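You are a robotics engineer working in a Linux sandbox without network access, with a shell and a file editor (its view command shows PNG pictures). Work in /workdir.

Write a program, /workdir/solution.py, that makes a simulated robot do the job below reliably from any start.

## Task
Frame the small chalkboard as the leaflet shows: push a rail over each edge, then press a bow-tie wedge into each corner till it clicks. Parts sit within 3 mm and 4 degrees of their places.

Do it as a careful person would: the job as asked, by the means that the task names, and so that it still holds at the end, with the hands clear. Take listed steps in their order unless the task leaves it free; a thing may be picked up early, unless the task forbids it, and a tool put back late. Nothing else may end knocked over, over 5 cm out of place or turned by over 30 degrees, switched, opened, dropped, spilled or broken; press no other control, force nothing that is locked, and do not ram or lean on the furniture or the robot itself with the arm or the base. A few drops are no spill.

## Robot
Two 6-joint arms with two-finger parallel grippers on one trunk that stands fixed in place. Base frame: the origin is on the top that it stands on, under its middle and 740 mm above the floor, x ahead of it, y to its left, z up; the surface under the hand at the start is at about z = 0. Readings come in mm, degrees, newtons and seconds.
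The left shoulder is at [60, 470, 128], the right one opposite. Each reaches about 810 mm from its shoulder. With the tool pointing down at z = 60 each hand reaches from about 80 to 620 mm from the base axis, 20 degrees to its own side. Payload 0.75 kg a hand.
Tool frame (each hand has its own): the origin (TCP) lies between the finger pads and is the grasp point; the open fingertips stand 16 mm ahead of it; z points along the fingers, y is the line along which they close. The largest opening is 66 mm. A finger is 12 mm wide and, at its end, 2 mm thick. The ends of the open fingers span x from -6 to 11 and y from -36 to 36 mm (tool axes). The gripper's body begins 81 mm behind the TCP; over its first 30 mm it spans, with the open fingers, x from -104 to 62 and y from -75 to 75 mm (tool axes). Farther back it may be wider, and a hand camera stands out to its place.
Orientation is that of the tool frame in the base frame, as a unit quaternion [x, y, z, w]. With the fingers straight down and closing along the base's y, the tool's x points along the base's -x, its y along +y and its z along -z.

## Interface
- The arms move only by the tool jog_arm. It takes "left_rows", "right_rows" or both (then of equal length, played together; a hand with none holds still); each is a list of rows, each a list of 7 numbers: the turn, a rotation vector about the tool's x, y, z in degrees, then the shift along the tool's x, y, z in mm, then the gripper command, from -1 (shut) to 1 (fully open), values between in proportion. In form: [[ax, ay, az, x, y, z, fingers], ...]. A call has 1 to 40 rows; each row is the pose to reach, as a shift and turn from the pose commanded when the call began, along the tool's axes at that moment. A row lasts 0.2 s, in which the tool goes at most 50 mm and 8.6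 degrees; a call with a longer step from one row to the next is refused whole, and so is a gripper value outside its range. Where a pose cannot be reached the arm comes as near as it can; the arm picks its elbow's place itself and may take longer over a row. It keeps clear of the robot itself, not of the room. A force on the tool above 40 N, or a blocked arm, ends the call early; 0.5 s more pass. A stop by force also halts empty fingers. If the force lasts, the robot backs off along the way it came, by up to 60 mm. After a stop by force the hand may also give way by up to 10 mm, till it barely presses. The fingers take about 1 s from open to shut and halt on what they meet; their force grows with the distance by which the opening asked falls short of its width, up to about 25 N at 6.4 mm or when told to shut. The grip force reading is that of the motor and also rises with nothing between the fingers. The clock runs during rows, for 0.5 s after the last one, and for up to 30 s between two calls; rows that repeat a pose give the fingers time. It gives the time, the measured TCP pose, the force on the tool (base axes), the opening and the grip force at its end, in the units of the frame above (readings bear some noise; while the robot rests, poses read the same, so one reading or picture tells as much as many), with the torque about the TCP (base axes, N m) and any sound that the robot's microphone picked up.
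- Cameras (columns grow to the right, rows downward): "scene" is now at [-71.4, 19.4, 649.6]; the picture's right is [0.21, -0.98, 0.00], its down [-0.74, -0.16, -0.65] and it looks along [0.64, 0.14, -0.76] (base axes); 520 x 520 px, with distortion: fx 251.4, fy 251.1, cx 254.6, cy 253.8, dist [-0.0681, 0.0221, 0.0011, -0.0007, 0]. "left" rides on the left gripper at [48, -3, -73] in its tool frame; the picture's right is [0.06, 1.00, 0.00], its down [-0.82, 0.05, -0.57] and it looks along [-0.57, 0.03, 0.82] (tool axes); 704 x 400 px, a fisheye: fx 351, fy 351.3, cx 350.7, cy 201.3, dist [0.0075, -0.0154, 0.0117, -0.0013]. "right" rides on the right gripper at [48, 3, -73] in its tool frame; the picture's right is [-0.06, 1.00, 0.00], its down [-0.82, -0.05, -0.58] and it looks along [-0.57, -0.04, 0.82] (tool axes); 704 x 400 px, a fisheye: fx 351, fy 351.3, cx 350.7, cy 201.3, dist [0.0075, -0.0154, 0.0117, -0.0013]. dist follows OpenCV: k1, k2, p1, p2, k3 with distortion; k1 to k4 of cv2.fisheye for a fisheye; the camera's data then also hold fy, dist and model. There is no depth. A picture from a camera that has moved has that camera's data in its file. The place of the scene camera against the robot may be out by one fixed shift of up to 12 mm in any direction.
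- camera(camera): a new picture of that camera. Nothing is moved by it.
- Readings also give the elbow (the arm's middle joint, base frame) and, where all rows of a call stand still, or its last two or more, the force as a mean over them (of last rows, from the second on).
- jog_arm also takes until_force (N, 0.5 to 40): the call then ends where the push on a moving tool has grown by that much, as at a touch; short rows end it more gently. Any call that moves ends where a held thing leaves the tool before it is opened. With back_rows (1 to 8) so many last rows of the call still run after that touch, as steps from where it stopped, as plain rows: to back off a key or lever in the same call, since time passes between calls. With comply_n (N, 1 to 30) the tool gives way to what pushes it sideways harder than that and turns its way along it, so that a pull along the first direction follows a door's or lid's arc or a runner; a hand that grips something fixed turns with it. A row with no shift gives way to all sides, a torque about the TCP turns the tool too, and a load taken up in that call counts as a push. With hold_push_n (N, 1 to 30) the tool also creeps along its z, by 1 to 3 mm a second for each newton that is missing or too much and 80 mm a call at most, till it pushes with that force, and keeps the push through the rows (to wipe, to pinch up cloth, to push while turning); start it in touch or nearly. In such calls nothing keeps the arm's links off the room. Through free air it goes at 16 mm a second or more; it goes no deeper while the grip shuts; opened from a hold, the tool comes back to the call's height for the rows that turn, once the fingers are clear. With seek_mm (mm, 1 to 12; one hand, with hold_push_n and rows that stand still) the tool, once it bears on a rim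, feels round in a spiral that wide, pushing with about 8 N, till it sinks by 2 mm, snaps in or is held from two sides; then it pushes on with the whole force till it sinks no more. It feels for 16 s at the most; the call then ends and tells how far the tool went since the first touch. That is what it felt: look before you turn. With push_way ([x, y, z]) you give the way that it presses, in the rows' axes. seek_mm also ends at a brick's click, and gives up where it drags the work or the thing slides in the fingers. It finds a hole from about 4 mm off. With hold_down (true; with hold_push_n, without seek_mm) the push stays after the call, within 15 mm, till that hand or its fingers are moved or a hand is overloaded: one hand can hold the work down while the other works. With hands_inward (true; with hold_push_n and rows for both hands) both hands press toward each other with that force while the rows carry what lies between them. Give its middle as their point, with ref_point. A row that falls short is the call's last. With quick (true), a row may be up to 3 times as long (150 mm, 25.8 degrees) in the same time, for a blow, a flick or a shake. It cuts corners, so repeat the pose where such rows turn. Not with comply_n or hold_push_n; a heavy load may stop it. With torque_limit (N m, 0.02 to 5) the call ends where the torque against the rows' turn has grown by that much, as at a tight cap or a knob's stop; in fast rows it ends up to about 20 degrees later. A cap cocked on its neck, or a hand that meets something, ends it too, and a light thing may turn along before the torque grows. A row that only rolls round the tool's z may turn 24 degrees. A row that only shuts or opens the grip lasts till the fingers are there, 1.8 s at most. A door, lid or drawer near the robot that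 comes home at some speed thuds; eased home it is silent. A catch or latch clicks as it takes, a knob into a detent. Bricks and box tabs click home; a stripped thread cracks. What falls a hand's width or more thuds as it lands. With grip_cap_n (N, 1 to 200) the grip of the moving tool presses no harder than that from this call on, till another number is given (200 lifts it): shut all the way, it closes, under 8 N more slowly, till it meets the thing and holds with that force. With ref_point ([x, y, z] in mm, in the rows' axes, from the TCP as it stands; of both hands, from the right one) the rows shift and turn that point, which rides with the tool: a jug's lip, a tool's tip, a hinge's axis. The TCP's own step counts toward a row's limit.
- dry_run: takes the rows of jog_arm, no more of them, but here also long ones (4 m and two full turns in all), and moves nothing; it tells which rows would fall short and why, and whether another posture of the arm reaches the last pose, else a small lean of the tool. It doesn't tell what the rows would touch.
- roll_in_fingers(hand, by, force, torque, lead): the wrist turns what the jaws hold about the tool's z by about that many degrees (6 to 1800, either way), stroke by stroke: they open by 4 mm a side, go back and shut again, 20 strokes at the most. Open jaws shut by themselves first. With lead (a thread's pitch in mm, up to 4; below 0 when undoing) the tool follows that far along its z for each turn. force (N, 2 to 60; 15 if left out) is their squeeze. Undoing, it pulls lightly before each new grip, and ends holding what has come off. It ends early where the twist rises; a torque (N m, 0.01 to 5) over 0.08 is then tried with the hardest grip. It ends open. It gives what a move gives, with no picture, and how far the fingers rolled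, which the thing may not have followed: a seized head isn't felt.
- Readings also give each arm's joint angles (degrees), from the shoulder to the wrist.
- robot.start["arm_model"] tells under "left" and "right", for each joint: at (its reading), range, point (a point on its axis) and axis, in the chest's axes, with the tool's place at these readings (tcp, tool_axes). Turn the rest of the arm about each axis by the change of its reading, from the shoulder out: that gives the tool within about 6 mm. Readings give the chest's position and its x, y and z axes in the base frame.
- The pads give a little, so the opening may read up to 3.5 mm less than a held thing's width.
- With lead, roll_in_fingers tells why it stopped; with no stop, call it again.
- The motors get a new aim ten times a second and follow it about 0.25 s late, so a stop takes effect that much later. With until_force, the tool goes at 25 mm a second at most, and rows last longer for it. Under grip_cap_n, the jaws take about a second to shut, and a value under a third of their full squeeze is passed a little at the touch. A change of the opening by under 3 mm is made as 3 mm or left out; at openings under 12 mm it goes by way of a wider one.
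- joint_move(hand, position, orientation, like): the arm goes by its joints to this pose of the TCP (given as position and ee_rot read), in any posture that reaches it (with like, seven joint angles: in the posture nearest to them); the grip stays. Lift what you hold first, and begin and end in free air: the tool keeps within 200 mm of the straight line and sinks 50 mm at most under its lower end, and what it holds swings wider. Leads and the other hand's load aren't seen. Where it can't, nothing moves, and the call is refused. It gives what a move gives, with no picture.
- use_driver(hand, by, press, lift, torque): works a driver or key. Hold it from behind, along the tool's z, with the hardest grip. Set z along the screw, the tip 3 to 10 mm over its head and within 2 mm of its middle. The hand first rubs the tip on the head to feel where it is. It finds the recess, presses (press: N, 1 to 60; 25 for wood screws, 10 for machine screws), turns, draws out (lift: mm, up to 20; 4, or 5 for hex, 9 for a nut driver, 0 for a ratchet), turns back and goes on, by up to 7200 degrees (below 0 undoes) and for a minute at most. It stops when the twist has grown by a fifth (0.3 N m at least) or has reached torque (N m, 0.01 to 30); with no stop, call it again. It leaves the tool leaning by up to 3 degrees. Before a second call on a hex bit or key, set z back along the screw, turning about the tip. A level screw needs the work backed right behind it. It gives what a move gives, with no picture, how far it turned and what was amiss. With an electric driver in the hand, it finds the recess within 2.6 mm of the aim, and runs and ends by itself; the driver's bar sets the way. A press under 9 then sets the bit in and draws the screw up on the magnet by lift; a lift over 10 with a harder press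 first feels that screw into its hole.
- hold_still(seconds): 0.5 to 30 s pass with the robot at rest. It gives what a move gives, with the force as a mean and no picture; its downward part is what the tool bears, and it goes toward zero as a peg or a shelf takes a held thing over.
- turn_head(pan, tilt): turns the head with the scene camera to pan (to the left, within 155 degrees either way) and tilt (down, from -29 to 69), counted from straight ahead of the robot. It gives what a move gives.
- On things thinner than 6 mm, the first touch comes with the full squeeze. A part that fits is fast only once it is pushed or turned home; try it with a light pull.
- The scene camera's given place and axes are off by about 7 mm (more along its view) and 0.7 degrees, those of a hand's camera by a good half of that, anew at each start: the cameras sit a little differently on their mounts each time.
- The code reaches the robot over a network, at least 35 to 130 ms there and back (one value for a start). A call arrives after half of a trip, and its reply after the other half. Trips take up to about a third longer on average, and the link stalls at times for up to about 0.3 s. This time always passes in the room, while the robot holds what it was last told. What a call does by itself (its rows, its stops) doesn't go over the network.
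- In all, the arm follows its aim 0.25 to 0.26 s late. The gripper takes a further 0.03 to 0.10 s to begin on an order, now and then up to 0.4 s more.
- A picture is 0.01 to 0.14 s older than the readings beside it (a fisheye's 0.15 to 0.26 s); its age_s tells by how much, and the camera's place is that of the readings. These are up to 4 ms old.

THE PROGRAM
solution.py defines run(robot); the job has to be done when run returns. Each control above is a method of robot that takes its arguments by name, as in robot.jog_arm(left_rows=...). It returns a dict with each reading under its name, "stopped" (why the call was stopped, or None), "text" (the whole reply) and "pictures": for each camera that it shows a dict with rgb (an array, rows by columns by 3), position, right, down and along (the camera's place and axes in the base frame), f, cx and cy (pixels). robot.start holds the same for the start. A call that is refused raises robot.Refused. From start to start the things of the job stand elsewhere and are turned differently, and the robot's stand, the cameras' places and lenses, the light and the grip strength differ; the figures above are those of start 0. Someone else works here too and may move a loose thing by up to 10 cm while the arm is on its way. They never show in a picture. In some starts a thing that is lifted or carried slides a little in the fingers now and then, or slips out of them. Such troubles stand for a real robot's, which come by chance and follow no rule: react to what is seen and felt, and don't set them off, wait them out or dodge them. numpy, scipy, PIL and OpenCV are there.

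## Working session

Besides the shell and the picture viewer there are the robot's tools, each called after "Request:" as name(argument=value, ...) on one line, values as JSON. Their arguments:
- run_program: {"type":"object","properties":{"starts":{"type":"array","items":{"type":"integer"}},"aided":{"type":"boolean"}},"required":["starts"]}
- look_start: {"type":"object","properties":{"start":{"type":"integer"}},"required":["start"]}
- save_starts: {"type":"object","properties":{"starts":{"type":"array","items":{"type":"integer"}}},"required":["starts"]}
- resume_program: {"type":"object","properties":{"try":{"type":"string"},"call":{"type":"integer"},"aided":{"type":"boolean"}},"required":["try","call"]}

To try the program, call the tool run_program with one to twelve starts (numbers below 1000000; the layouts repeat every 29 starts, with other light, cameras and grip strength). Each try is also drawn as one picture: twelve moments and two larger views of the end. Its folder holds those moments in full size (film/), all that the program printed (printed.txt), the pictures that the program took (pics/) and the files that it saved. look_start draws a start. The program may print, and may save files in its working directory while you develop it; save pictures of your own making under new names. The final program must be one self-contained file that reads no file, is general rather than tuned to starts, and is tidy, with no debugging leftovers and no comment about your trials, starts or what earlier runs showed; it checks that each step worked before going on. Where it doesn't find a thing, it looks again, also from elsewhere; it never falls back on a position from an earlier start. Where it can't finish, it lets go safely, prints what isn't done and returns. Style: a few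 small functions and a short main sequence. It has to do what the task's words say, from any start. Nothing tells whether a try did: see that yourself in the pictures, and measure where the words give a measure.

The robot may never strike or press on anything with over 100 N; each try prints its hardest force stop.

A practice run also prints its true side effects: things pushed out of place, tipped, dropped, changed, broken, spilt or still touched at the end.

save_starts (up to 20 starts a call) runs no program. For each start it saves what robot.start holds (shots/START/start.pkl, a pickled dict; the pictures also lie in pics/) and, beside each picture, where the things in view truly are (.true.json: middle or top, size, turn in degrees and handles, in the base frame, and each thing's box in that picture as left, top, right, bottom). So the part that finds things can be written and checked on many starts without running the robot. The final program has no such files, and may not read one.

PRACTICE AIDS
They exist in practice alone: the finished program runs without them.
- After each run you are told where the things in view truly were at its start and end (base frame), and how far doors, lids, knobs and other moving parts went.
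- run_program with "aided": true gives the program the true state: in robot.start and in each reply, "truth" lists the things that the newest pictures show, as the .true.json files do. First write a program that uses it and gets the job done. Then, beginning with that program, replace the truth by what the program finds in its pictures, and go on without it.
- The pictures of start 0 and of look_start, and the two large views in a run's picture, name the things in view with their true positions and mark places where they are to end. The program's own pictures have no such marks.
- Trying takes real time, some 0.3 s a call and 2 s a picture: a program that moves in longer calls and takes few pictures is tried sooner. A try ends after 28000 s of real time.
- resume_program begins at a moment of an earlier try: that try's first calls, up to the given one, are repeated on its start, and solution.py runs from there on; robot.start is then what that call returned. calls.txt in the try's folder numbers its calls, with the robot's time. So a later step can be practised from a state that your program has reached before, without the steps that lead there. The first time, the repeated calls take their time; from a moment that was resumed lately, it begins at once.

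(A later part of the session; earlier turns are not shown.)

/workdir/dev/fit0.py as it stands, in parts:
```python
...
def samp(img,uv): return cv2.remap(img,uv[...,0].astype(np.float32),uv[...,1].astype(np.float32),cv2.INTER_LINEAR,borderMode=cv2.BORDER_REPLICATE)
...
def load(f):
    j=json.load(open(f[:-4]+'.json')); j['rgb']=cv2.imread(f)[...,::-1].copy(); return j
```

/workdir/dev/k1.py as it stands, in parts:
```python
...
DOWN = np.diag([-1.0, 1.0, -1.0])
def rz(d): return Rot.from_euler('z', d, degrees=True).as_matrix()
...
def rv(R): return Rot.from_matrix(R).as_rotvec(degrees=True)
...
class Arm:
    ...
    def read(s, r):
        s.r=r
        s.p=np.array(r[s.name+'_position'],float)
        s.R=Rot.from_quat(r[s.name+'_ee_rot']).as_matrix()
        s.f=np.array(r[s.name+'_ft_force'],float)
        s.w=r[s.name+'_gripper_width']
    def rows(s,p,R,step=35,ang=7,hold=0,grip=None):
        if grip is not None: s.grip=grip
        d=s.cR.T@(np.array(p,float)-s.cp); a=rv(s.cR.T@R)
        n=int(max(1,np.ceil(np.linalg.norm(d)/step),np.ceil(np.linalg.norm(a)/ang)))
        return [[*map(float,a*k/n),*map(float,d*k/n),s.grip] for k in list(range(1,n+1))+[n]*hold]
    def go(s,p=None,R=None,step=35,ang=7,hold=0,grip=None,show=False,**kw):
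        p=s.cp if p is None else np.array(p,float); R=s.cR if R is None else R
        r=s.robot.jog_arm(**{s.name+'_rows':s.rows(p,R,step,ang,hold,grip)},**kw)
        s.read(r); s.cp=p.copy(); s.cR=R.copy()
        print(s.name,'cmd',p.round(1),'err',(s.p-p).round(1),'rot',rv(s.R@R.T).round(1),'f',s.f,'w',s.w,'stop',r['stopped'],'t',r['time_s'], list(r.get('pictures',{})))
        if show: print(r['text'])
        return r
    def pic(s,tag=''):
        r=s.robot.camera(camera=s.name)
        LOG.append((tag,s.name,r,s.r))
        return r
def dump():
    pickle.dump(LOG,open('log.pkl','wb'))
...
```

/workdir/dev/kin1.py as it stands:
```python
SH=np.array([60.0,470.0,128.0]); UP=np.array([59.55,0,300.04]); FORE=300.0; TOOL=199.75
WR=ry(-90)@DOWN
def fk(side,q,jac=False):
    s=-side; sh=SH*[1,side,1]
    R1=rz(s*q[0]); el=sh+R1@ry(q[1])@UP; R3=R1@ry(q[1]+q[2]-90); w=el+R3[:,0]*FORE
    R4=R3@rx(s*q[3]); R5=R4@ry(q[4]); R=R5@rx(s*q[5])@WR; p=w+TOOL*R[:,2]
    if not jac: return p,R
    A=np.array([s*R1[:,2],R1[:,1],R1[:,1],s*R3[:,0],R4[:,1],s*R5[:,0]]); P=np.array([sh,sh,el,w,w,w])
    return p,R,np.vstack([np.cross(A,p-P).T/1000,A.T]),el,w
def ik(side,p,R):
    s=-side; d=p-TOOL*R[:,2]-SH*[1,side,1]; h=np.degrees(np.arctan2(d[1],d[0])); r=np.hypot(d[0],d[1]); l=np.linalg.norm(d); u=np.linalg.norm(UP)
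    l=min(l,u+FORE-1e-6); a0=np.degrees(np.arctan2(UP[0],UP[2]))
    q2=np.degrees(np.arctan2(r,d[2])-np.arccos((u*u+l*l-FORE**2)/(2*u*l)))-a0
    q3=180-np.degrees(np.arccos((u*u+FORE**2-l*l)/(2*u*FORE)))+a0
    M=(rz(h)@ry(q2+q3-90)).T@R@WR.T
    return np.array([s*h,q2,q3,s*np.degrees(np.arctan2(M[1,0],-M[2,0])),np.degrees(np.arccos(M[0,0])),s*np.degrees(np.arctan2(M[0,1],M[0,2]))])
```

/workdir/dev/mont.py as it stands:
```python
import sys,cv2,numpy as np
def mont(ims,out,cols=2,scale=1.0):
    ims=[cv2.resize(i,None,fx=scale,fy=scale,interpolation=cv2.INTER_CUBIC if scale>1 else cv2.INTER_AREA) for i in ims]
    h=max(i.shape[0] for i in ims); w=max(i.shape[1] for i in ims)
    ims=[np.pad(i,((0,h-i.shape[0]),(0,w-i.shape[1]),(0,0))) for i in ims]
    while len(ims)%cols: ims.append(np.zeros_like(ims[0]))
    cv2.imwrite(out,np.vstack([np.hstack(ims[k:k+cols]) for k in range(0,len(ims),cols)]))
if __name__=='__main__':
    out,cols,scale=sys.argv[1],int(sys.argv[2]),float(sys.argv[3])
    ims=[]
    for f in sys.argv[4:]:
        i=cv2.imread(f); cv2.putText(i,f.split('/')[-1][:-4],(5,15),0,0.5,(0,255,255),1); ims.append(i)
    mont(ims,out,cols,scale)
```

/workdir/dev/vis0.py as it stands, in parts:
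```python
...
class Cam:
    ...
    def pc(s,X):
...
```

```bash
cd /workdir; sed -i "s/^        print(s.name,'cmd'/        if 0: print(s.name,'cmd'/" dev/base.py; cat dev/base.py dev/kin1.py > dev/k1.py; cat > dev/e4.py <<'E'
MOV=[]
def jm(A,p,R):
    r=A.robot.joint_move(hand=A.name,position=[float(v) for v in p],orientation=[float(v) for v in Rot.from_matrix(R).as_quat()])
    A.read(r); A.cp=np.array(p,float); A.cR=R.copy()
    MOV.append((A.name,'jm',A.cp,A.cR,r))
def go(A,p,R,tag='go',**kw):
    r=A.go(p,R,**kw); r.pop('truth',None); MOV.append((A.name,tag,A.cp,A.cR,r)); return r
def main(robot):
    L=Arm(robot,'left'); R=Arm(robot,'right')
    jm(R,[300,-300,250],DOWN); jm(L,[300,300,200],DOWN)
    for k in range(4):
        for nm,p,Rr in (('A',[400,60,110],rz(-45)@DOWN),('B',[300,300,100],rz(30)@DOWN)):
            q=ik(1,np.array(p,float),Rr)
            go(L,p,Rr,tag=nm,hold=1,grip=-1)
            for d in (1,-1):
                dq=np.array([.6,2.2,-1.4,.8,.8,.8])*d
                go(L,*fk(1,q+dq),hold=1,step=3,tag=nm+'%+d'%d)
    go(L,[200,100,100],DOWN); go(L,[200,100,40],DOWN,step=10)
    for z in (30,20,10,0,-10,-20,-30,-40,-50,-60): go(L,[200,100,z],DOWN,step=4,hold=2,tag='z%d'%z)
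    L.pic('press')
    for z in (-30,0,30,60): go(L,[200,100,z],DOWN,step=10,hold=2,tag='z%d'%z)
    L.pic('up')
    go(L,[200,100,-30],DOWN,step=4,tag='uf',until_force=10)
    r=robot.hold_still(seconds=1); MOV.append(('left','hs',L.cp,L.cR,r))
    r=robot.jog_arm(left_rows=[[0,0,0,0,0,0,-1]]*15,hold_push_n=15,hold_down=True); MOV.append(('left','hp',L.cp,L.cR,r))
    r=robot.hold_still(seconds=1); MOV.append(('left','hs',L.cp,L.cR,r))
    go(L,[200,100,30],DOWN,step=10,tag='up')
    go(L,[200,100,90],DOWN,step=10,tag='up')
    r=robot.dry_run(left_rows=L.rows([170,400,20],DOWN)); print(r)
def run(robot):
    try: main(robot)
    finally: dump(); pickle.dump((MOV,robot.start),open('mov.pkl','wb'))
E
cat dev/base.py dev/kin1.py dev/e4.py > solution.py
```

```text
(no output)
```

Request:
run_program(starts=[0])

```text
start 0: the program ran to its end; ended at 104 s after 51 calls; force stops 4, the hardest at 48 N; side effects: none; picture: runs/007_start0/film.png
truly, at the start (base frame, mm): grooved frame rail middle [298.0, 423.0, 11.0], turned 96.0 degrees; grooved frame rail middle [296.0, -28.0, 11.0], turned 172.0 degrees; grooved frame rail middle [292.0, -134.0, 11.0], turned 3.0 degrees; grooved frame rail middle [245.0, 272.0, 11.0], turned -3.0 degrees; bow-tie wedge middle [491.0, 461.0, 7.0], turned 8.0 degrees; bow-tie wedge middle [444.0, 324.0, 7.0], turned 124.0 degrees; bow-tie wedge middle [229.0, -227.0, 7.0], turned -60.0 degrees; bow-tie wedge middle [399.0, -242.0, 7.0], turned -50.0 degrees; small lettered chalkboard middle [360.0, 125.0, 8.0], turned -90.0 degrees; frame leaflet middle [605.0, 202.0, 133.0], turned -93.0 degrees; pumpkin rib middle [300.0, -349.0, 67.0], turned 90.0 degrees; pumpkin rib middle [365.0, -349.0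, 67.0], turned 90.0 degrees; pumpkin rib middle [430.0, -349.0, 67.0], turned 90.0 degrees; lantern roof middle [285.0, 672.0, 34.0], turned -88.0 degrees
truly, at the end (base frame, mm): grooved frame rail middle [298.0, 423.0, 11.0], turned 96.0 degrees; grooved frame rail middle [296.0, -28.0, 11.0], turned 172.0 degrees; grooved frame rail middle [292.0, -134.0, 11.0], turned 3.0 degrees; grooved frame rail middle [245.0, 272.0, 11.0], turned -3.0 degrees; bow-tie wedge middle [491.0, 461.0, 7.0], turned 8.0 degrees; bow-tie wedge middle [444.0, 324.0, 7.0], turned 124.0 degrees; bow-tie wedge middle [229.0, -227.0, 7.0], turned -60.0 degrees; bow-tie wedge middle [399.0, -242.0, 7.0], turned -50.0 degrees; pumpkin rib middle [300.0, -349.0, 67.0], turned 90.0 degrees; pumpkin rib middle [365.0, -349.0, 67.0], turned 90.0 degrees; small lettered chalkboard middle [360.0, 125.0, 8.0], turned -90.0 degrees; pumpkin rib middle [430.0, -349.0, 67.0], turned 90.0 degrees; slotted oak stand middle [365.0, -535.0, 64.0], turned -90.0 degrees; frame leaflet middle [605.0, 202.0, 133.0], turned -93.0 degrees; pumpkin leaflet middle [619.0, -535.0, 133.0], turned -90.0 degrees
{'stopped': None, 'text': "left hand would fall short: row 9 (row 9: the arm would meet the robot's body; short by 23.0 mm and 0.0 degrees; no clear posture reaches the last pose from here; it does with the tool turned by [0.0, 30.0, -2.0] degrees about the base axes)", 'left hand would fall short': "row 9 (row 9: the arm would meet the robot's body; short by 23.0 mm and 0.0 degrees; no clear posture reaches the last pose from here; it does with the tool turned by [0.0, 30.0, -2.0] degrees about the base axes)", 'pictures': {}}
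```

```bash
cd /workdir/dev; cat > t8.py <<'E'
from k1 import *
np.set_printoptions(suppress=True,linewidth=190,precision=2)
MOV,st=pickle.load(open(f'../runs/007_start0/mov.pkl','rb'))
pq=None;M=[m for m in MOV if m[0]=='left']
for i,(n,tag,cp,cR,r) in enumerate(M):
    side=1
    qc=ik(side,cp,cR); q=ik(side,np.array(r[n+'_position']),Rot.from_quat(r[n+'_ee_rot']).as_matrix())
    ex=[l for l in r['text'].split('\n') if not l.startswith(('left_','right_','chest','head','time_s','left joints','right joints'))]
    print(tag,q-qc,r['left_position'] if i>24 else '',r['left_ft_force'],r['left_moment'] if i>24 else '',r['stopped'] or '',ex or '')
E
python3 t8.py | cut -c1-320
```

```text
jm [-0.25 -0.26 -0.15  0.12  0.18 -0.38]  [0.7, -0.2, 3.3]   
A [-0.03  0.56  0.36 -0.12  0.32  0.31]  [-4.4, 5.1, -0.9]   
A+1 [-0.15  0.05  0.94 -0.12 -0.36 -0.32]  [-2.4, 3.1, 0.0]   
A-1 [ 0.13  2.96 -0.31 -0.    0.39  0.1 ]  [8.4, -10.0, 0.4]   
B [ 0.35  1.73  0.07 -0.09 -0.09 -0.06]  [4.3, -4.4, 0.0]   
B+1 [ 0.15 -0.13  0.88 -0.36 -0.27  0.25]  [-3.8, 4.0, -0.2]   
B-1 [ 0.32  1.85 -0.2  -0.09  0.18  0.47]  [4.1, -4.1, 0.3]   
A [-0.18  0.19  0.85  0.02 -0.02  0.26]  [-6.9, 8.3, -1.4]   
A+1 [-0.09  0.36  0.6  -0.11 -0.07 -0.25]  [-5.2, 6.1, -1.0]   
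A-1 [ 0.18  3.09 -0.25 -0.05  0.36  0.42]  [7.3, -9.3, 0.9]   
B [ 0.26  1.89 -0.28 -0.06  0.42 -0.17]  [5.3, -4.4, 0.1]   
B+1 [-0.   -0.05  0.71 -0.27 -0.11 -0.06]  [-4.3, 3.0, -1.4]   
B-1 [ 0.14  1.78 -0.12  0.09  0.16  0.21]  [4.9, -3.4, -0.5]   
A [-0.14  0.64  0.68  0.02 -0.3   0.08]  [-7.5, 7.2, -2.1]   
A+1 [-0.04  0.47  0.52 -0.2  -0.04 -0.2 ]  [-6.7, 9.2, -1.1]   
A-1 [ 0.12  3.   -0.09  0.2   0.29  0.18]  [2.4, -2.7, -2.0]   
B [ 0.31  1.62 -0.08 -0.15  0.43  0.04]  [4.3, -4.9, -0.1]   
B+1 [ 0.02 -0.11  0.86 -0.09 -0.22  0.13]  [-4.5, 2.8, -1.2]   
B-1 [ 0.32  1.6  -0.16 -0.01  0.31  0.32]  [5.0, -4.0, 0.4]   
A [-0.1   0.84 -0.15  0.08  0.44  0.23]  [-4.1, 5.3, -1.0]   
A+1 [-0.06  0.18  0.59 -0.21 -0.08 -0.22]  [-2.0, 2.7, 0.4]   
A-1 [ 0.15  3.29 -0.59  0.15  0.4   0.22]  [7.2, -8.7, 0.6]   
B [ 0.    2.02 -0.2  -0.07  0.22 -0.42]  [5.2, -3.4, -0.8]   
B+1 [ 0.03  0.03  0.9  -0.19 -0.46  0.05]  [-4.9, 2.7, -1.4]   
B-1 [ 0.12  1.82 -0.36  0.08  0.2   0.09]  [5.3, -2.9, 0.5]   
go [-0.46  0.03  0.68 -0.15 -0.03  0.06] [202.1, 104.7, 96.5] [-2.0, 6.3, -1.3] [-0.15, -0.06, -0.01]  
go [-0.02  0.03 -0.34 -0.22  0.48  0.09] [200.9, 99.9, 41.3] [0.0, -0.2, 2.7] [0.16, 0.07, 0.01]  
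z30 [ 0.02  0.06 -0.28 -0.23  0.39  0.14] [200.6, 99.9, 30.8] [0.3, -1.3, 2.3] [0.14, 0.05, 0.01]  
z20 [-0.06  0.08 -0.36 -0.1   0.5   0.  ] [200.8, 99.8, 21.0] [0.7, -0.6, 3.0] [0.11, 0.08, -0.01]  
z10 [ 0.01 -0.64 -0.47 -0.18  1.18  0.12] [200.5, 99.9, 16.4] [-1.5, 6.6, 24.1] [0.29, 0.13, -0.01]  
z0 [ 0.   -2.05 -0.56 -0.12  2.21  0.07] [200.4, 99.8, 16.5] [-0.8, 2.4, -0.5] [-0.14, -0.09, 0.0] stopped in row 4 (left hand): the force on the tool passed its limit at 48 N (the readings are from after the stop); the commanded pose is now the measured one ['stops so far: 1, the hardest at 48 N', 'stopped in row 4 (l
z-10 [ 0.03 -3.17 -1.02 -0.05  3.32  0.18] [200.7, 97.9, 16.1] [-1.2, 5.1, 19.2] [0.33, 0.1, 0.01]  ['stops so far: 1, the hardest at 48 N']
z-20 [-0.   -4.52 -1.22  0.1   4.55  0.05] [200.7, 97.4, 16.2] [-0.6, 3.0, 4.5] [-0.09, -0.11, 0.06] stopped in row 5 (left hand): the force on the tool passed its limit at 44 N (the readings are from after the stop); the commanded pose is now the measured one ['stops so far: 2, the hardest at 48 N', 'stopped in row 5 
z-30 [-0.08 -5.84 -1.53  0.23  5.59  0.01] [201.6, 95.6, 16.5] [-1.5, 5.2, 17.4] [0.3, 0.08, 0.0]  ['stops so far: 2, the hardest at 48 N']
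z-40 [-0.09 -7.29 -1.59  0.38  6.79 -0.09] [201.4, 95.1, 16.7] [0.1, 1.6, 0.1] [-0.15, -0.07, -0.01] stopped in row 5 (left hand): the force on the tool passed its limit at 45 N (the readings are from after the stop); the commanded pose is now the measured one ['stops so far: 3, the hardest at 48 N', 'stopped in row 5 
z-50 [-0.05 -8.68 -1.61  0.5   7.62 -0.02] [201.4, 93.5, 16.4] [-1.0, 5.8, 15.5] [0.35, 0.09, 0.03]  ['stops so far: 3, the hardest at 48 N']
z-60 [ -0.04 -10.07  -1.77   0.61   8.95  -0.07] [201.4, 92.5, 16.6] [-0.3, 3.3, 6.0] [-0.11, -0.04, 0.0] stopped in row 5 (left hand): the force on the tool passed its limit at 45 N (the readings are from after the stop); the commanded pose is now the measured one ['stops so far: 4, the hardest at 48 N', 'stopped in r
z-30 [-0.06 -8.16 -2.11  0.51  8.84 -0.  ] [199.5, 98.4, 34.9] [0.2, -0.3, -3.4] [-0.11, -0.04, 0.03]  ['stops so far: 4, the hardest at 48 N']
z0 [-0.12 -7.47 -3.03  0.61  9.12 -0.19] [199.1, 99.6, 64.7] [0.0, 0.2, -3.5] [-0.17, -0.02, -0.01]  ['stops so far: 4, the hardest at 48 N']
z30 [-0.14 -6.56 -4.05  0.58  9.22 -0.15] [199.1, 100.0, 93.8] [0.5, 0.1, -4.4] [-0.18, -0.01, -0.01]  ['stops so far: 4, the hardest at 48 N']
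z60 [-0.17 -5.79 -4.95  0.6   9.24 -0.02] [198.9, 100.7, 123.6] [-1.0, 0.5, -4.5] [-0.15, -0.03, -0.01]  ['stops so far: 4, the hardest at 48 N']
uf [ -0.03 -10.17  -3.18   0.49   9.33   0.06] [202.1, 91.0, 53.8] [0.7, -1.0, 2.2] [0.13, 0.05, 0.02]  ['stops so far: 4, the hardest at 48 N']
hs [ -0.06 -10.14  -3.11   0.57   9.39  -0.03] [201.9, 91.6, 53.3] [0.9, -0.8, 1.6] [0.13, 0.05, -0.04]  ['stops so far: 4, the hardest at 48 N']
hp [-0.02 -5.96 -1.17  0.64  2.91 -0.08] [202.8, 88.3, 16.3] [-1.6, 3.3, 16.8] [0.24, 0.04, -0.02]  ['stops so far: 4, the hardest at 48 N']
hs [-0.03 -5.98 -1.15  0.64  2.9  -0.08] [202.8, 88.4, 16.3] [-0.7, 2.3, 17.0] [0.22, 0.03, -0.03]  ['stops so far: 4, the hardest at 48 N']
up [-0.02 -2.71 -0.66  0.49  1.93 -0.04] [199.3, 98.1, 51.6] [0.4, 0.7, -4.0] [-0.14, -0.05, 0.03]  ['stops so far: 4, the hardest at 48 N']
up [-0.11 -2.32 -1.23  0.57  2.16 -0.08] [199.1, 99.4, 112.0] [-0.2, -0.6, -2.8] [-0.11, -0.04, 0.03]  ['stops so far: 4, the hardest at 48 N']
```

```bash
cd /workdir; P=runs/006_start0/pics; ls $P/*.png | tr '\n' ' '; python3 dev/mont.py dev/m1.png 2 1.0 $(ls $P/*right.png | tail -6 | head -5) runs/007_start0/pics/$(ls runs/007_start0/pics | grep left.png | sed -n 2p)
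```

```text
runs/006_start0/pics/000_left.png runs/006_start0/pics/000_right.png runs/006_start0/pics/000_scene.png runs/006_start0/pics/088_left.png runs/006_start0/pics/091_left.png runs/006_start0/pics/093_left.png runs/006_start0/pics/096_left.png runs/006_start0/pics/098_left.png runs/006_start0/pics/100_left.png runs/006_start0/pics/182_right.png runs/006_start0/pics/185_right.png runs/006_start0/pics/187_right.png runs/006_start0/pics/189_right.png runs/006_start0/pics/191_right.png runs/006_start0/pics/193_right.png 
```

View /workdir/dev/m1.png

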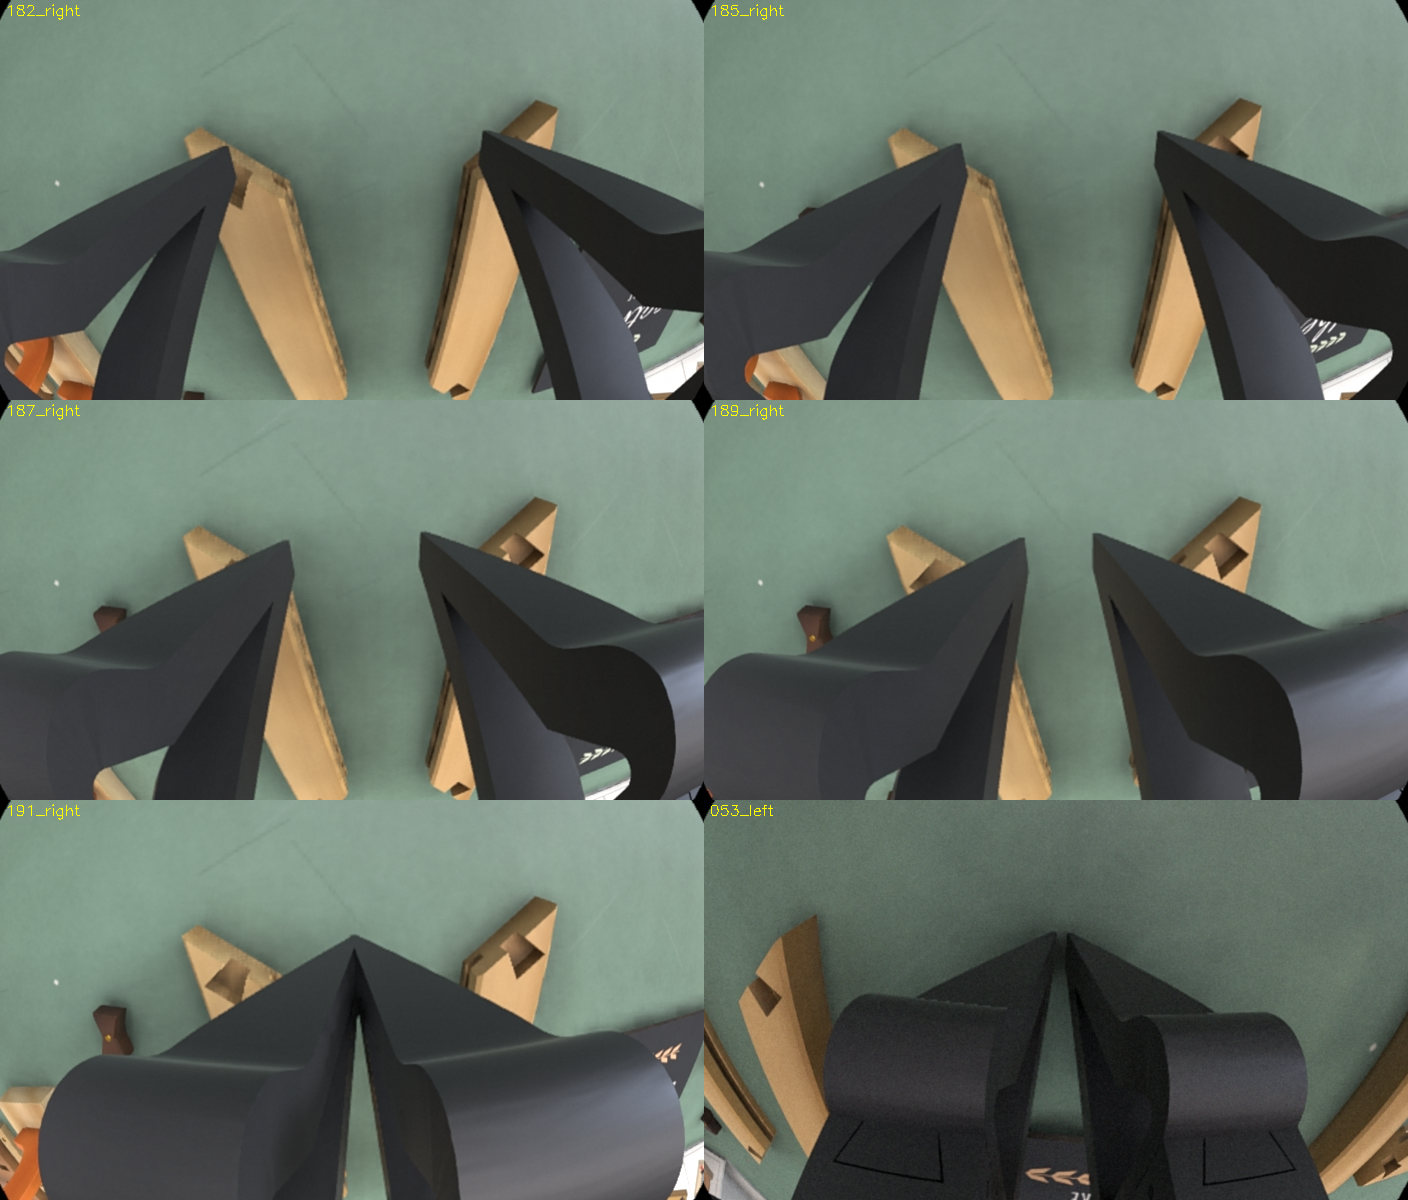

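```bash
cd /workdir/dev; cat > t10.py <<'E'
from fit0 import *
from mont import mont
import glob
np.set_printoptions(suppress=True,linewidth=190,precision=3)
MR={};MP={}
for n in ('left','right'):
    Rs=[];Ps=[]
    for s in range(29):
        st=pickle.load(open(f'../shots/{s}/start.pkl','rb')); c0=Cam(st['pictures'][n]); p=np.array(st[n+'_position']); R=Rot.from_quat(st[n+'_ee_rot']).as_matrix()
        Rs.append(R.T@c0.R); Ps.append(R.T@(c0.p-p))
    MR[n]=Rot.from_matrix(Rs).mean().as_matrix(); MP[n]=np.mean(Ps,0); print(n,MP[n],rv(MR[n]))
obs=[];keys={}
for s in range(29):
    st=pickle.load(open(f'../shots/{s}/start.pkl','rb'))
    for n in ('left','right'): obs.append((keys.setdefault((s,n),len(keys)),n,Cam(st['pictures'][n]),st[n+'_gripper_width']))
for s in (0,1,4):
    for tag,n,r,rd in pickle.load(open(f'../runs/006_start{s}/log.pkl','rb')):
        if rd[n+'_gripper_width']>10: obs.append((keys[(s,n)],n,Cam(r['pictures'][n]),rd[n+'_gripper_width']))
for o in obs:
    c=o[2]; c.im=cv2.GaussianBlur(c.rgb.astype(np.float32),(0,0),0.8); c.g=np.log(c.im.max(2)+10)
def pts(g,w,sg):
    xA,xB,yi,t,xA2,xB2,yi2,yo2=g; h=w/2
    V=np.array([[xA2,h+yo2,-14],[xA,h+yi+t,16],[xA,h+yi,16],[xB,h+yi,16],[xB2,h+yi2,-14]])*[1,sg,1]
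    P=[];D=[]
    for a,b,n in zip(V[:-1],V[1:],(14,1,8,14)):
        for k in (np.arange(n)+.5)/n: P.append(a+k*(b-a)); D.append((b-a)/np.linalg.norm(b-a))
    return np.array(P),np.array(D)
g=np.array([7.8,-3.4,0,2,18,-15,1,18.]); M=np.zeros((len(keys),3))
def proj(o,P,m): return o[2].pc((P-MP[o[1]]-m)@MR[o[1]])
for reach in (22,14,8,5,3,3):
    data=[]
    for o in obs:
        for sg in (-1,1):
            P,D=pts(g,o[3],sg); u=proj(o,P,M[o[0]]); d=proj(o,P+.1*D,M[o[0]])-u; n=np.c_[d[:,1],-d[:,0]]*-sg; n/=np.linalg.norm(n,axis=1)[:,None]
            s=np.arange(-reach,reach+.1,.25); uv=u[:,None]+n[:,None]*s[None,:,None]
            st=gaussian_filter1d(samp(o[2].g,uv),4,axis=1,order=1,mode='nearest')*10; k=st.argmax(1); ok=st.max(1)>0.35
            gm=gaussian_filter1d(samp(o[2].im[...,1].copy(),uv),3,axis=1,order=1,mode='nearest'); k=np.argmax(gm*(abs(np.arange(len(s))-k[:,None])<=8),1)
            data.append((o,sg,ok,u+n*s[k][:,None],n))
    def f(x):
        r=[((proj(o,pts(x[:8],o[3],sg)[0],x[8:].reshape(-1,3)[o[0]])-U)*n).sum(1)[ok] for o,sg,ok,U,n in data]
        return np.concatenate(r+[x[8:]*0.1])
    rows=np.concatenate([[d[0][0]]*d[2].sum() for d in data]).astype(int); S=np.zeros((len(rows)+M.size,8+M.size),bool); S[:len(rows),:8]=1
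    for k in range(3): S[np.arange(len(rows)),8+3*rows+k]=1
    S[len(rows):,8:]=np.eye(M.size)
    r=least_squares(f,np.r_[g,M.ravel()],loss='cauchy',f_scale=max(.5,reach/6),jac_sparsity=S,max_nfev=25); g=r.x[:8]; M=r.x[8:].reshape(-1,3)
    print(reach,g,np.median(abs(r.fun)),M.mean(0),M.std(0))
print(abs(M).max(0), M[:2])
ims=[]
for o in obs[58:62]+obs[2:6]:
    im=cv2.resize(o[2].rgb[100:300,130:570,::-1],None,fx=1.8,fy=1.8); im=cv2.convertScaleAbs(im,alpha=1.4)
    for sg in (-1,1):
        for u in proj(o,pts(g,o[3],sg)[0],M[o[0]]): cv2.circle(im,np.int32((u-[130,100]+.5)*1.8),1,(0,0,255),-1)
    ims.append(im)
mont(ims,'m1.png',2,1)
E
time python3 t10.py
```

```text
left [ 47.559  -2.895 -72.952] [-28.066 -26.435  83.598]
right [ 47.684   2.927 -73.215] [-26.88  -28.542  90.172]
22 [  8.954  -1.423  -0.181   1.271  14.547 -15.189   3.834  16.976] 1.4926527622857626 [0.084 0.154 0.094] [1.474 1.425 0.858]
14 [  9.297  -0.886  -0.467   1.292  14.292 -14.77    3.871  16.947] 0.8256251608341076 [0.057 0.149 0.094] [1.667 1.612 1.104]
8 [  9.264  -0.823  -0.514   1.342  14.338 -14.615   3.774  16.795] 0.6190939472692369 [0.054 0.142 0.091] [1.72  1.673 1.218]
5 [  9.208  -0.799  -0.528   1.414  14.352 -14.404   3.695  16.697] 0.4671895608197001 [0.052 0.14  0.085] [1.743 1.703 1.292]
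3 [  9.154  -0.766  -0.558   1.542  14.355 -14.152   3.603  16.571] 0.3248459912611046 [0.048 0.136 0.078] [1.765 1.713 1.36 ]
3 [  9.106  -0.781  -0.558   1.62   14.359 -14.061   3.559  16.486] 0.2751345622279647 [0.043 0.135 0.072] [1.778 1.717 1.388]
[5.02  3.367 5.578] [[ 2.518 -1.705 -4.314]
 [-1.171 -3.016  4.326]]
real	1m0.755s
user	1m0.320s
sys	0m0.556s
```

View /workdir/dev/m1.png

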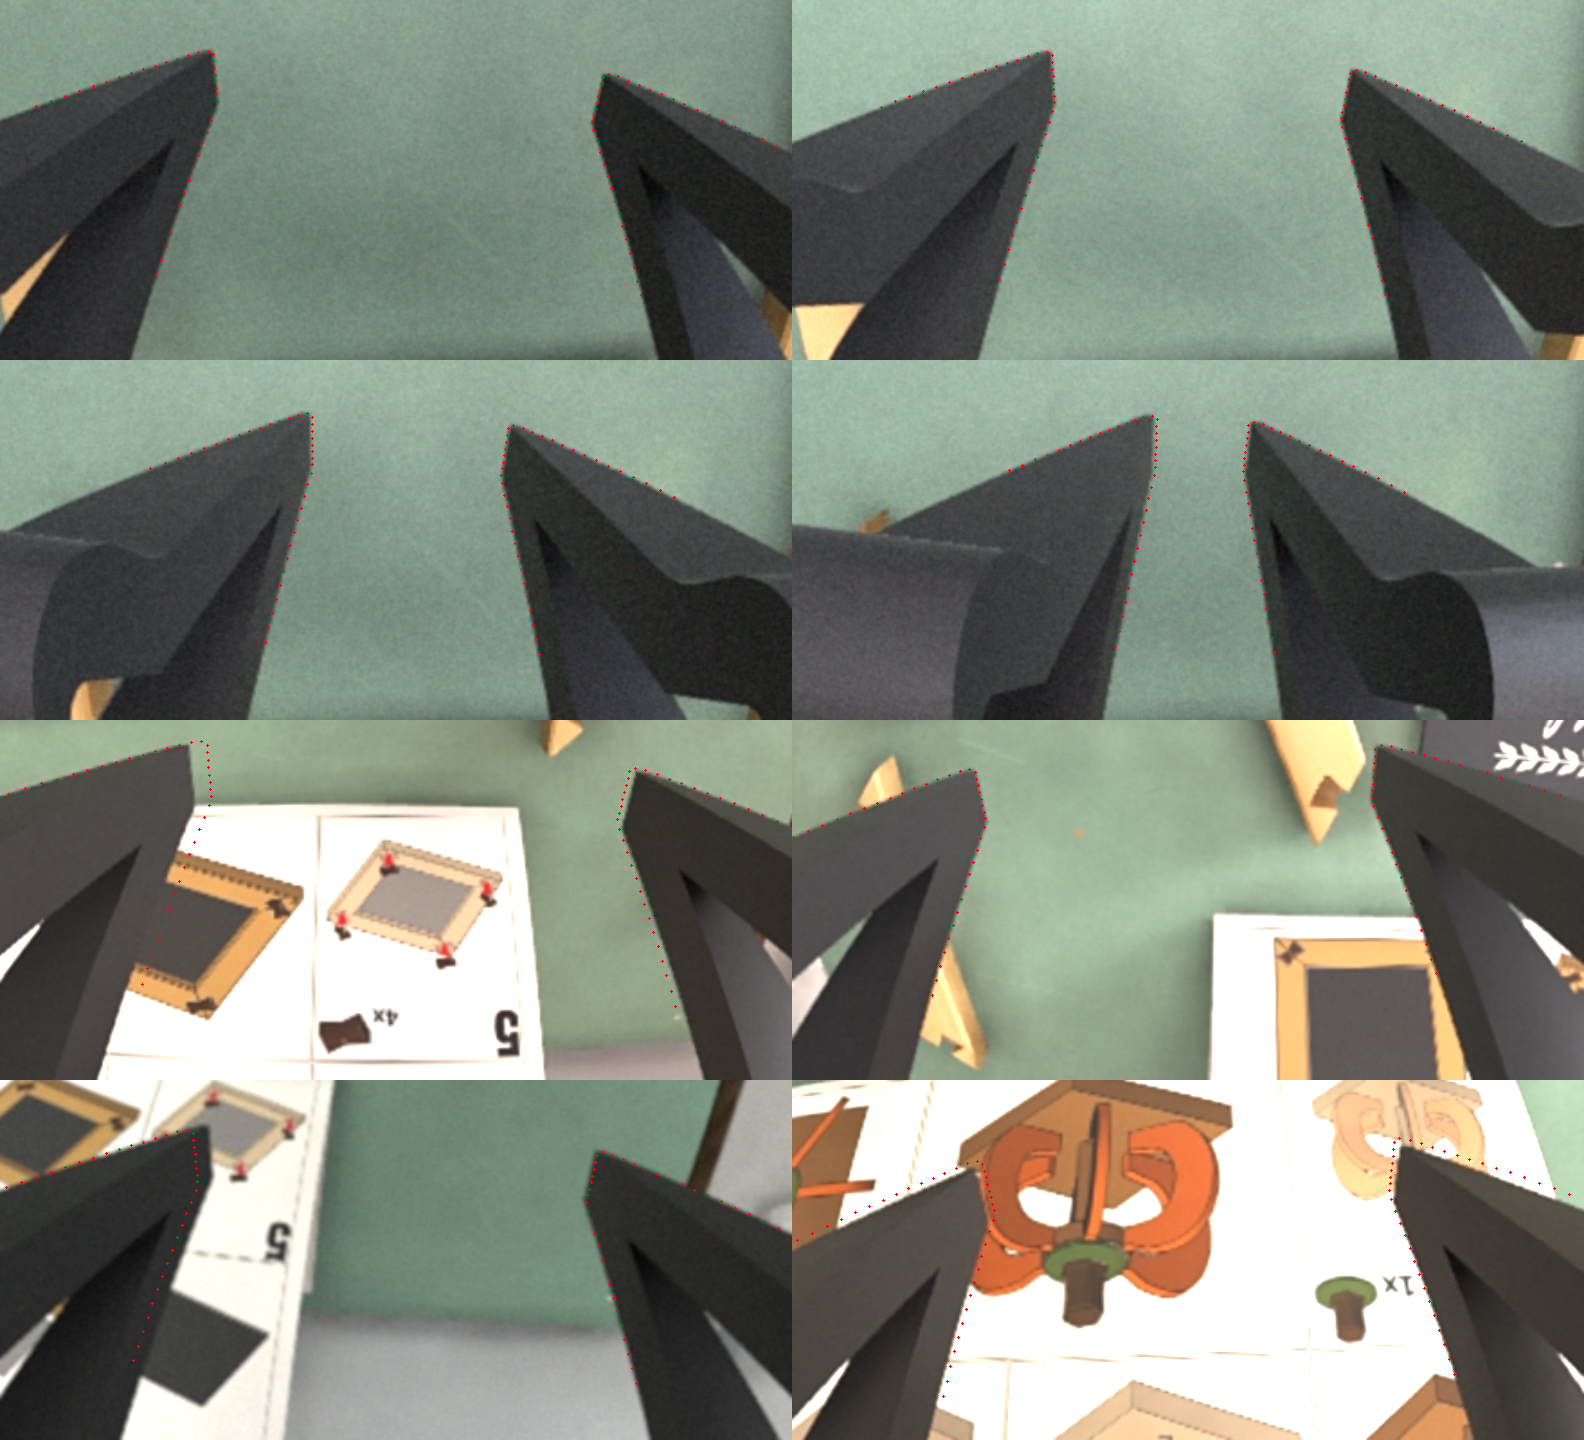

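```bash
cd /workdir; ls; ls dev; cat dev/base.py; cat dev/kin1.py; cat dev/vis0.py
```

```text
dev
pics
runs
shots
solution.py
start0
base.py
cal5.pkl
cal5b.pkl
e1.py
e2.py
e3.py
e4.py
fit0.py
k1.py
kin0.py
kin1.py
l3.png
l5.png
l9.png
lay.py
lay2.py
m1.png
m2.png
mont.py
sc0.png
sc12.png
sc24.png
t1.py
t10.py
t2.py
t3.py
t4.py
t5.py
t6.py
t7.py
t8.py
t9.py
vis0.py
import numpy as np, cv2, pickle, time
from scipy.spatial.transform import Rotation as Rot

DOWN = np.diag([-1.0, 1.0, -1.0])
def rz(d): return Rot.from_euler('z', d, degrees=True).as_matrix()
def ry(d): return Rot.from_euler('y', d, degrees=True).as_matrix()
def rx(d): return Rot.from_euler('x', d, degrees=True).as_matrix()
def rv(R): return Rot.from_matrix(R).as_rotvec(degrees=True)
def mat(v): return Rot.from_rotvec(v, degrees=True).as_matrix()
LOG=[]
class Arm:
    def __init__(s, robot, name):
        s.robot=robot; s.name=name; s.grip=1.0
        s.read(robot.start)
        s.cp=s.p.copy(); s.cR=s.R.copy()
    def read(s, r):
        s.r=r
        s.p=np.array(r[s.name+'_position'],float)
        s.R=Rot.from_quat(r[s.name+'_ee_rot']).as_matrix()
        s.f=np.array(r[s.name+'_ft_force'],float)
        s.w=r[s.name+'_gripper_width']
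    def rows(s,p,R,step=35,ang=7,hold=0,grip=None):
        if grip is not None: s.grip=grip
        d=s.cR.T@(np.array(p,float)-s.cp); a=rv(s.cR.T@R)
        n=int(max(1,np.ceil(np.linalg.norm(d)/step),np.ceil(np.linalg.norm(a)/ang)))
        return [[*map(float,a*k/n),*map(float,d*k/n),s.grip] for k in list(range(1,n+1))+[n]*hold]
    def go(s,p=None,R=None,step=35,ang=7,hold=0,grip=None,show=False,**kw):
        p=s.cp if p is None else np.array(p,float); R=s.cR if R is None else R
        r=s.robot.jog_arm(**{s.name+'_rows':s.rows(p,R,step,ang,hold,grip)},**kw)
        s.read(r); s.cp=p.copy(); s.cR=R.copy()
        if 0: print(s.name,'cmd',p.round(1),'err',(s.p-p).round(1),'rot',rv(s.R@R.T).round(1),'f',s.f,'w',s.w,'stop',r['stopped'],'t',r['time_s'], list(r.get('pictures',{})))
        if show: print(r['text'])
        return r
    def pic(s,tag=''):
        r=s.robot.camera(camera=s.name)
        LOG.append((tag,s.name,r,s.r))
        return r
def dump():
    pickle.dump(LOG,open('log.pkl','wb'))
SH=np.array([60.0,470.0,128.0]); UP=np.array([59.55,0,300.04]); FORE=300.0; TOOL=199.75
WR=ry(-90)@DOWN
def fk(side,q,jac=False):
    s=-side; sh=SH*[1,side,1]
    R1=rz(s*q[0]); el=sh+R1@ry(q[1])@UP; R3=R1@ry(q[1]+q[2]-90); w=el+R3[:,0]*FORE
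    R4=R3@rx(s*q[3]); R5=R4@ry(q[4]); R=R5@rx(s*q[5])@WR; p=w+TOOL*R[:,2]
    if not jac: return p,R
    A=np.array([s*R1[:,2],R1[:,1],R1[:,1],s*R3[:,0],R4[:,1],s*R5[:,0]]); P=np.array([sh,sh,el,w,w,w])
    return p,R,np.vstack([np.cross(A,p-P).T/1000,A.T]),el,w
def ik(side,p,R):
    s=-side; d=p-TOOL*R[:,2]-SH*[1,side,1]; h=np.degrees(np.arctan2(d[1],d[0])); r=np.hypot(d[0],d[1]); l=np.linalg.norm(d); u=np.linalg.norm(UP)
    l=min(l,u+FORE-1e-6); a0=np.degrees(np.arctan2(UP[0],UP[2]))
    q2=np.degrees(np.arctan2(r,d[2])-np.arccos((u*u+l*l-FORE**2)/(2*u*l)))-a0
    q3=180-np.degrees(np.arccos((u*u+FORE**2-l*l)/(2*u*FORE)))+a0
    M=(rz(h)@ry(q2+q3-90)).T@R@WR.T
    return np.array([s*h,q2,q3,s*np.degrees(np.arctan2(M[1,0],-M[2,0])),np.degrees(np.arccos(M[0,0])),s*np.degrees(np.arctan2(M[0,1],M[0,2]))])
import numpy as np, cv2, pickle, json
from scipy.spatial.transform import Rotation as Rot
from scipy.optimize import least_squares
from base import *
class Cam:
    def __init__(s,pic):
        s.rgb=pic.get('rgb'); s.p=np.array(pic['position'],float)
        s.R=Rot.from_matrix(np.array([pic['right'],pic['down'],pic['along']],float).T).as_matrix()
        s.f=np.array([pic['f'],pic['fy']]); s.c=np.array([pic['cx'],pic['cy']]); s.k=np.array(pic['dist']); s.fish=pic['model']=='fisheye'
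    def pc(s,X):
        k=s.k
        if s.fish:
            r=np.hypot(X[...,0],X[...,1])+1e-9; t=np.arctan2(r,X[...,2]); t2=t*t
            u=X[...,:2]*(t*(1+t2*(k[0]+t2*(k[1]+t2*(k[2]+t2*k[3]))))/r)[...,None]
        else:
            x,y=X[...,0]/X[...,2],X[...,1]/X[...,2]; r2=x*x+y*y; g=1+r2*(k[0]+r2*(k[1]+r2*k[4]))
            u=np.stack([x*g+2*k[2]*x*y+k[3]*(r2+2*x*x),y*g+k[2]*(r2+2*y*y)+2*k[3]*x*y],-1)
        return u*s.f+s.c
    def px(s,P): return s.pc((np.asarray(P,float)-s.p)@s.R)
    def ray(s,uv):
        uv=np.asarray(uv,float).reshape(-1,1,2); K=np.array([[s.f[0],0,s.c[0]],[0,s.f[1],s.c[1]],[0,0,1]])
        u=(cv2.fisheye.undistortPoints(uv,K,s.k) if s.fish else cv2.undistortPoints(uv,K,s.k)).reshape(-1,2)
        return np.c_[u,np.ones(len(u))]@s.R.T
    def on(s,uv,z):
        d=s.ray(uv); return s.p+d*((z-s.p[2])/d[:,2])[:,None]
def poly(P,n=12):
    P=np.array(P,float); return np.vstack([np.linspace(P[i],P[(i+1)%len(P)],n,endpoint=False) for i in range(len(P))])
def draw(im,cam,P,col=(0,255,0),sc=1):
    u=cam.px(poly(P)); cv2.polylines(im,[np.int32(((u+.5)*sc-.5)*16)],True,col,1,cv2.LINE_AA,4)
BOARD=np.array([[-80,-80,10],[80,-80,10],[80,80,10],[-80,80,10.]])
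RAIL=np.array([[-110,-18,22],[110,-18,22],[74,18,22],[-74,18,22.]])
def place(M,c,yaw): return M@rz(yaw).T+[c[0],c[1],0]
```

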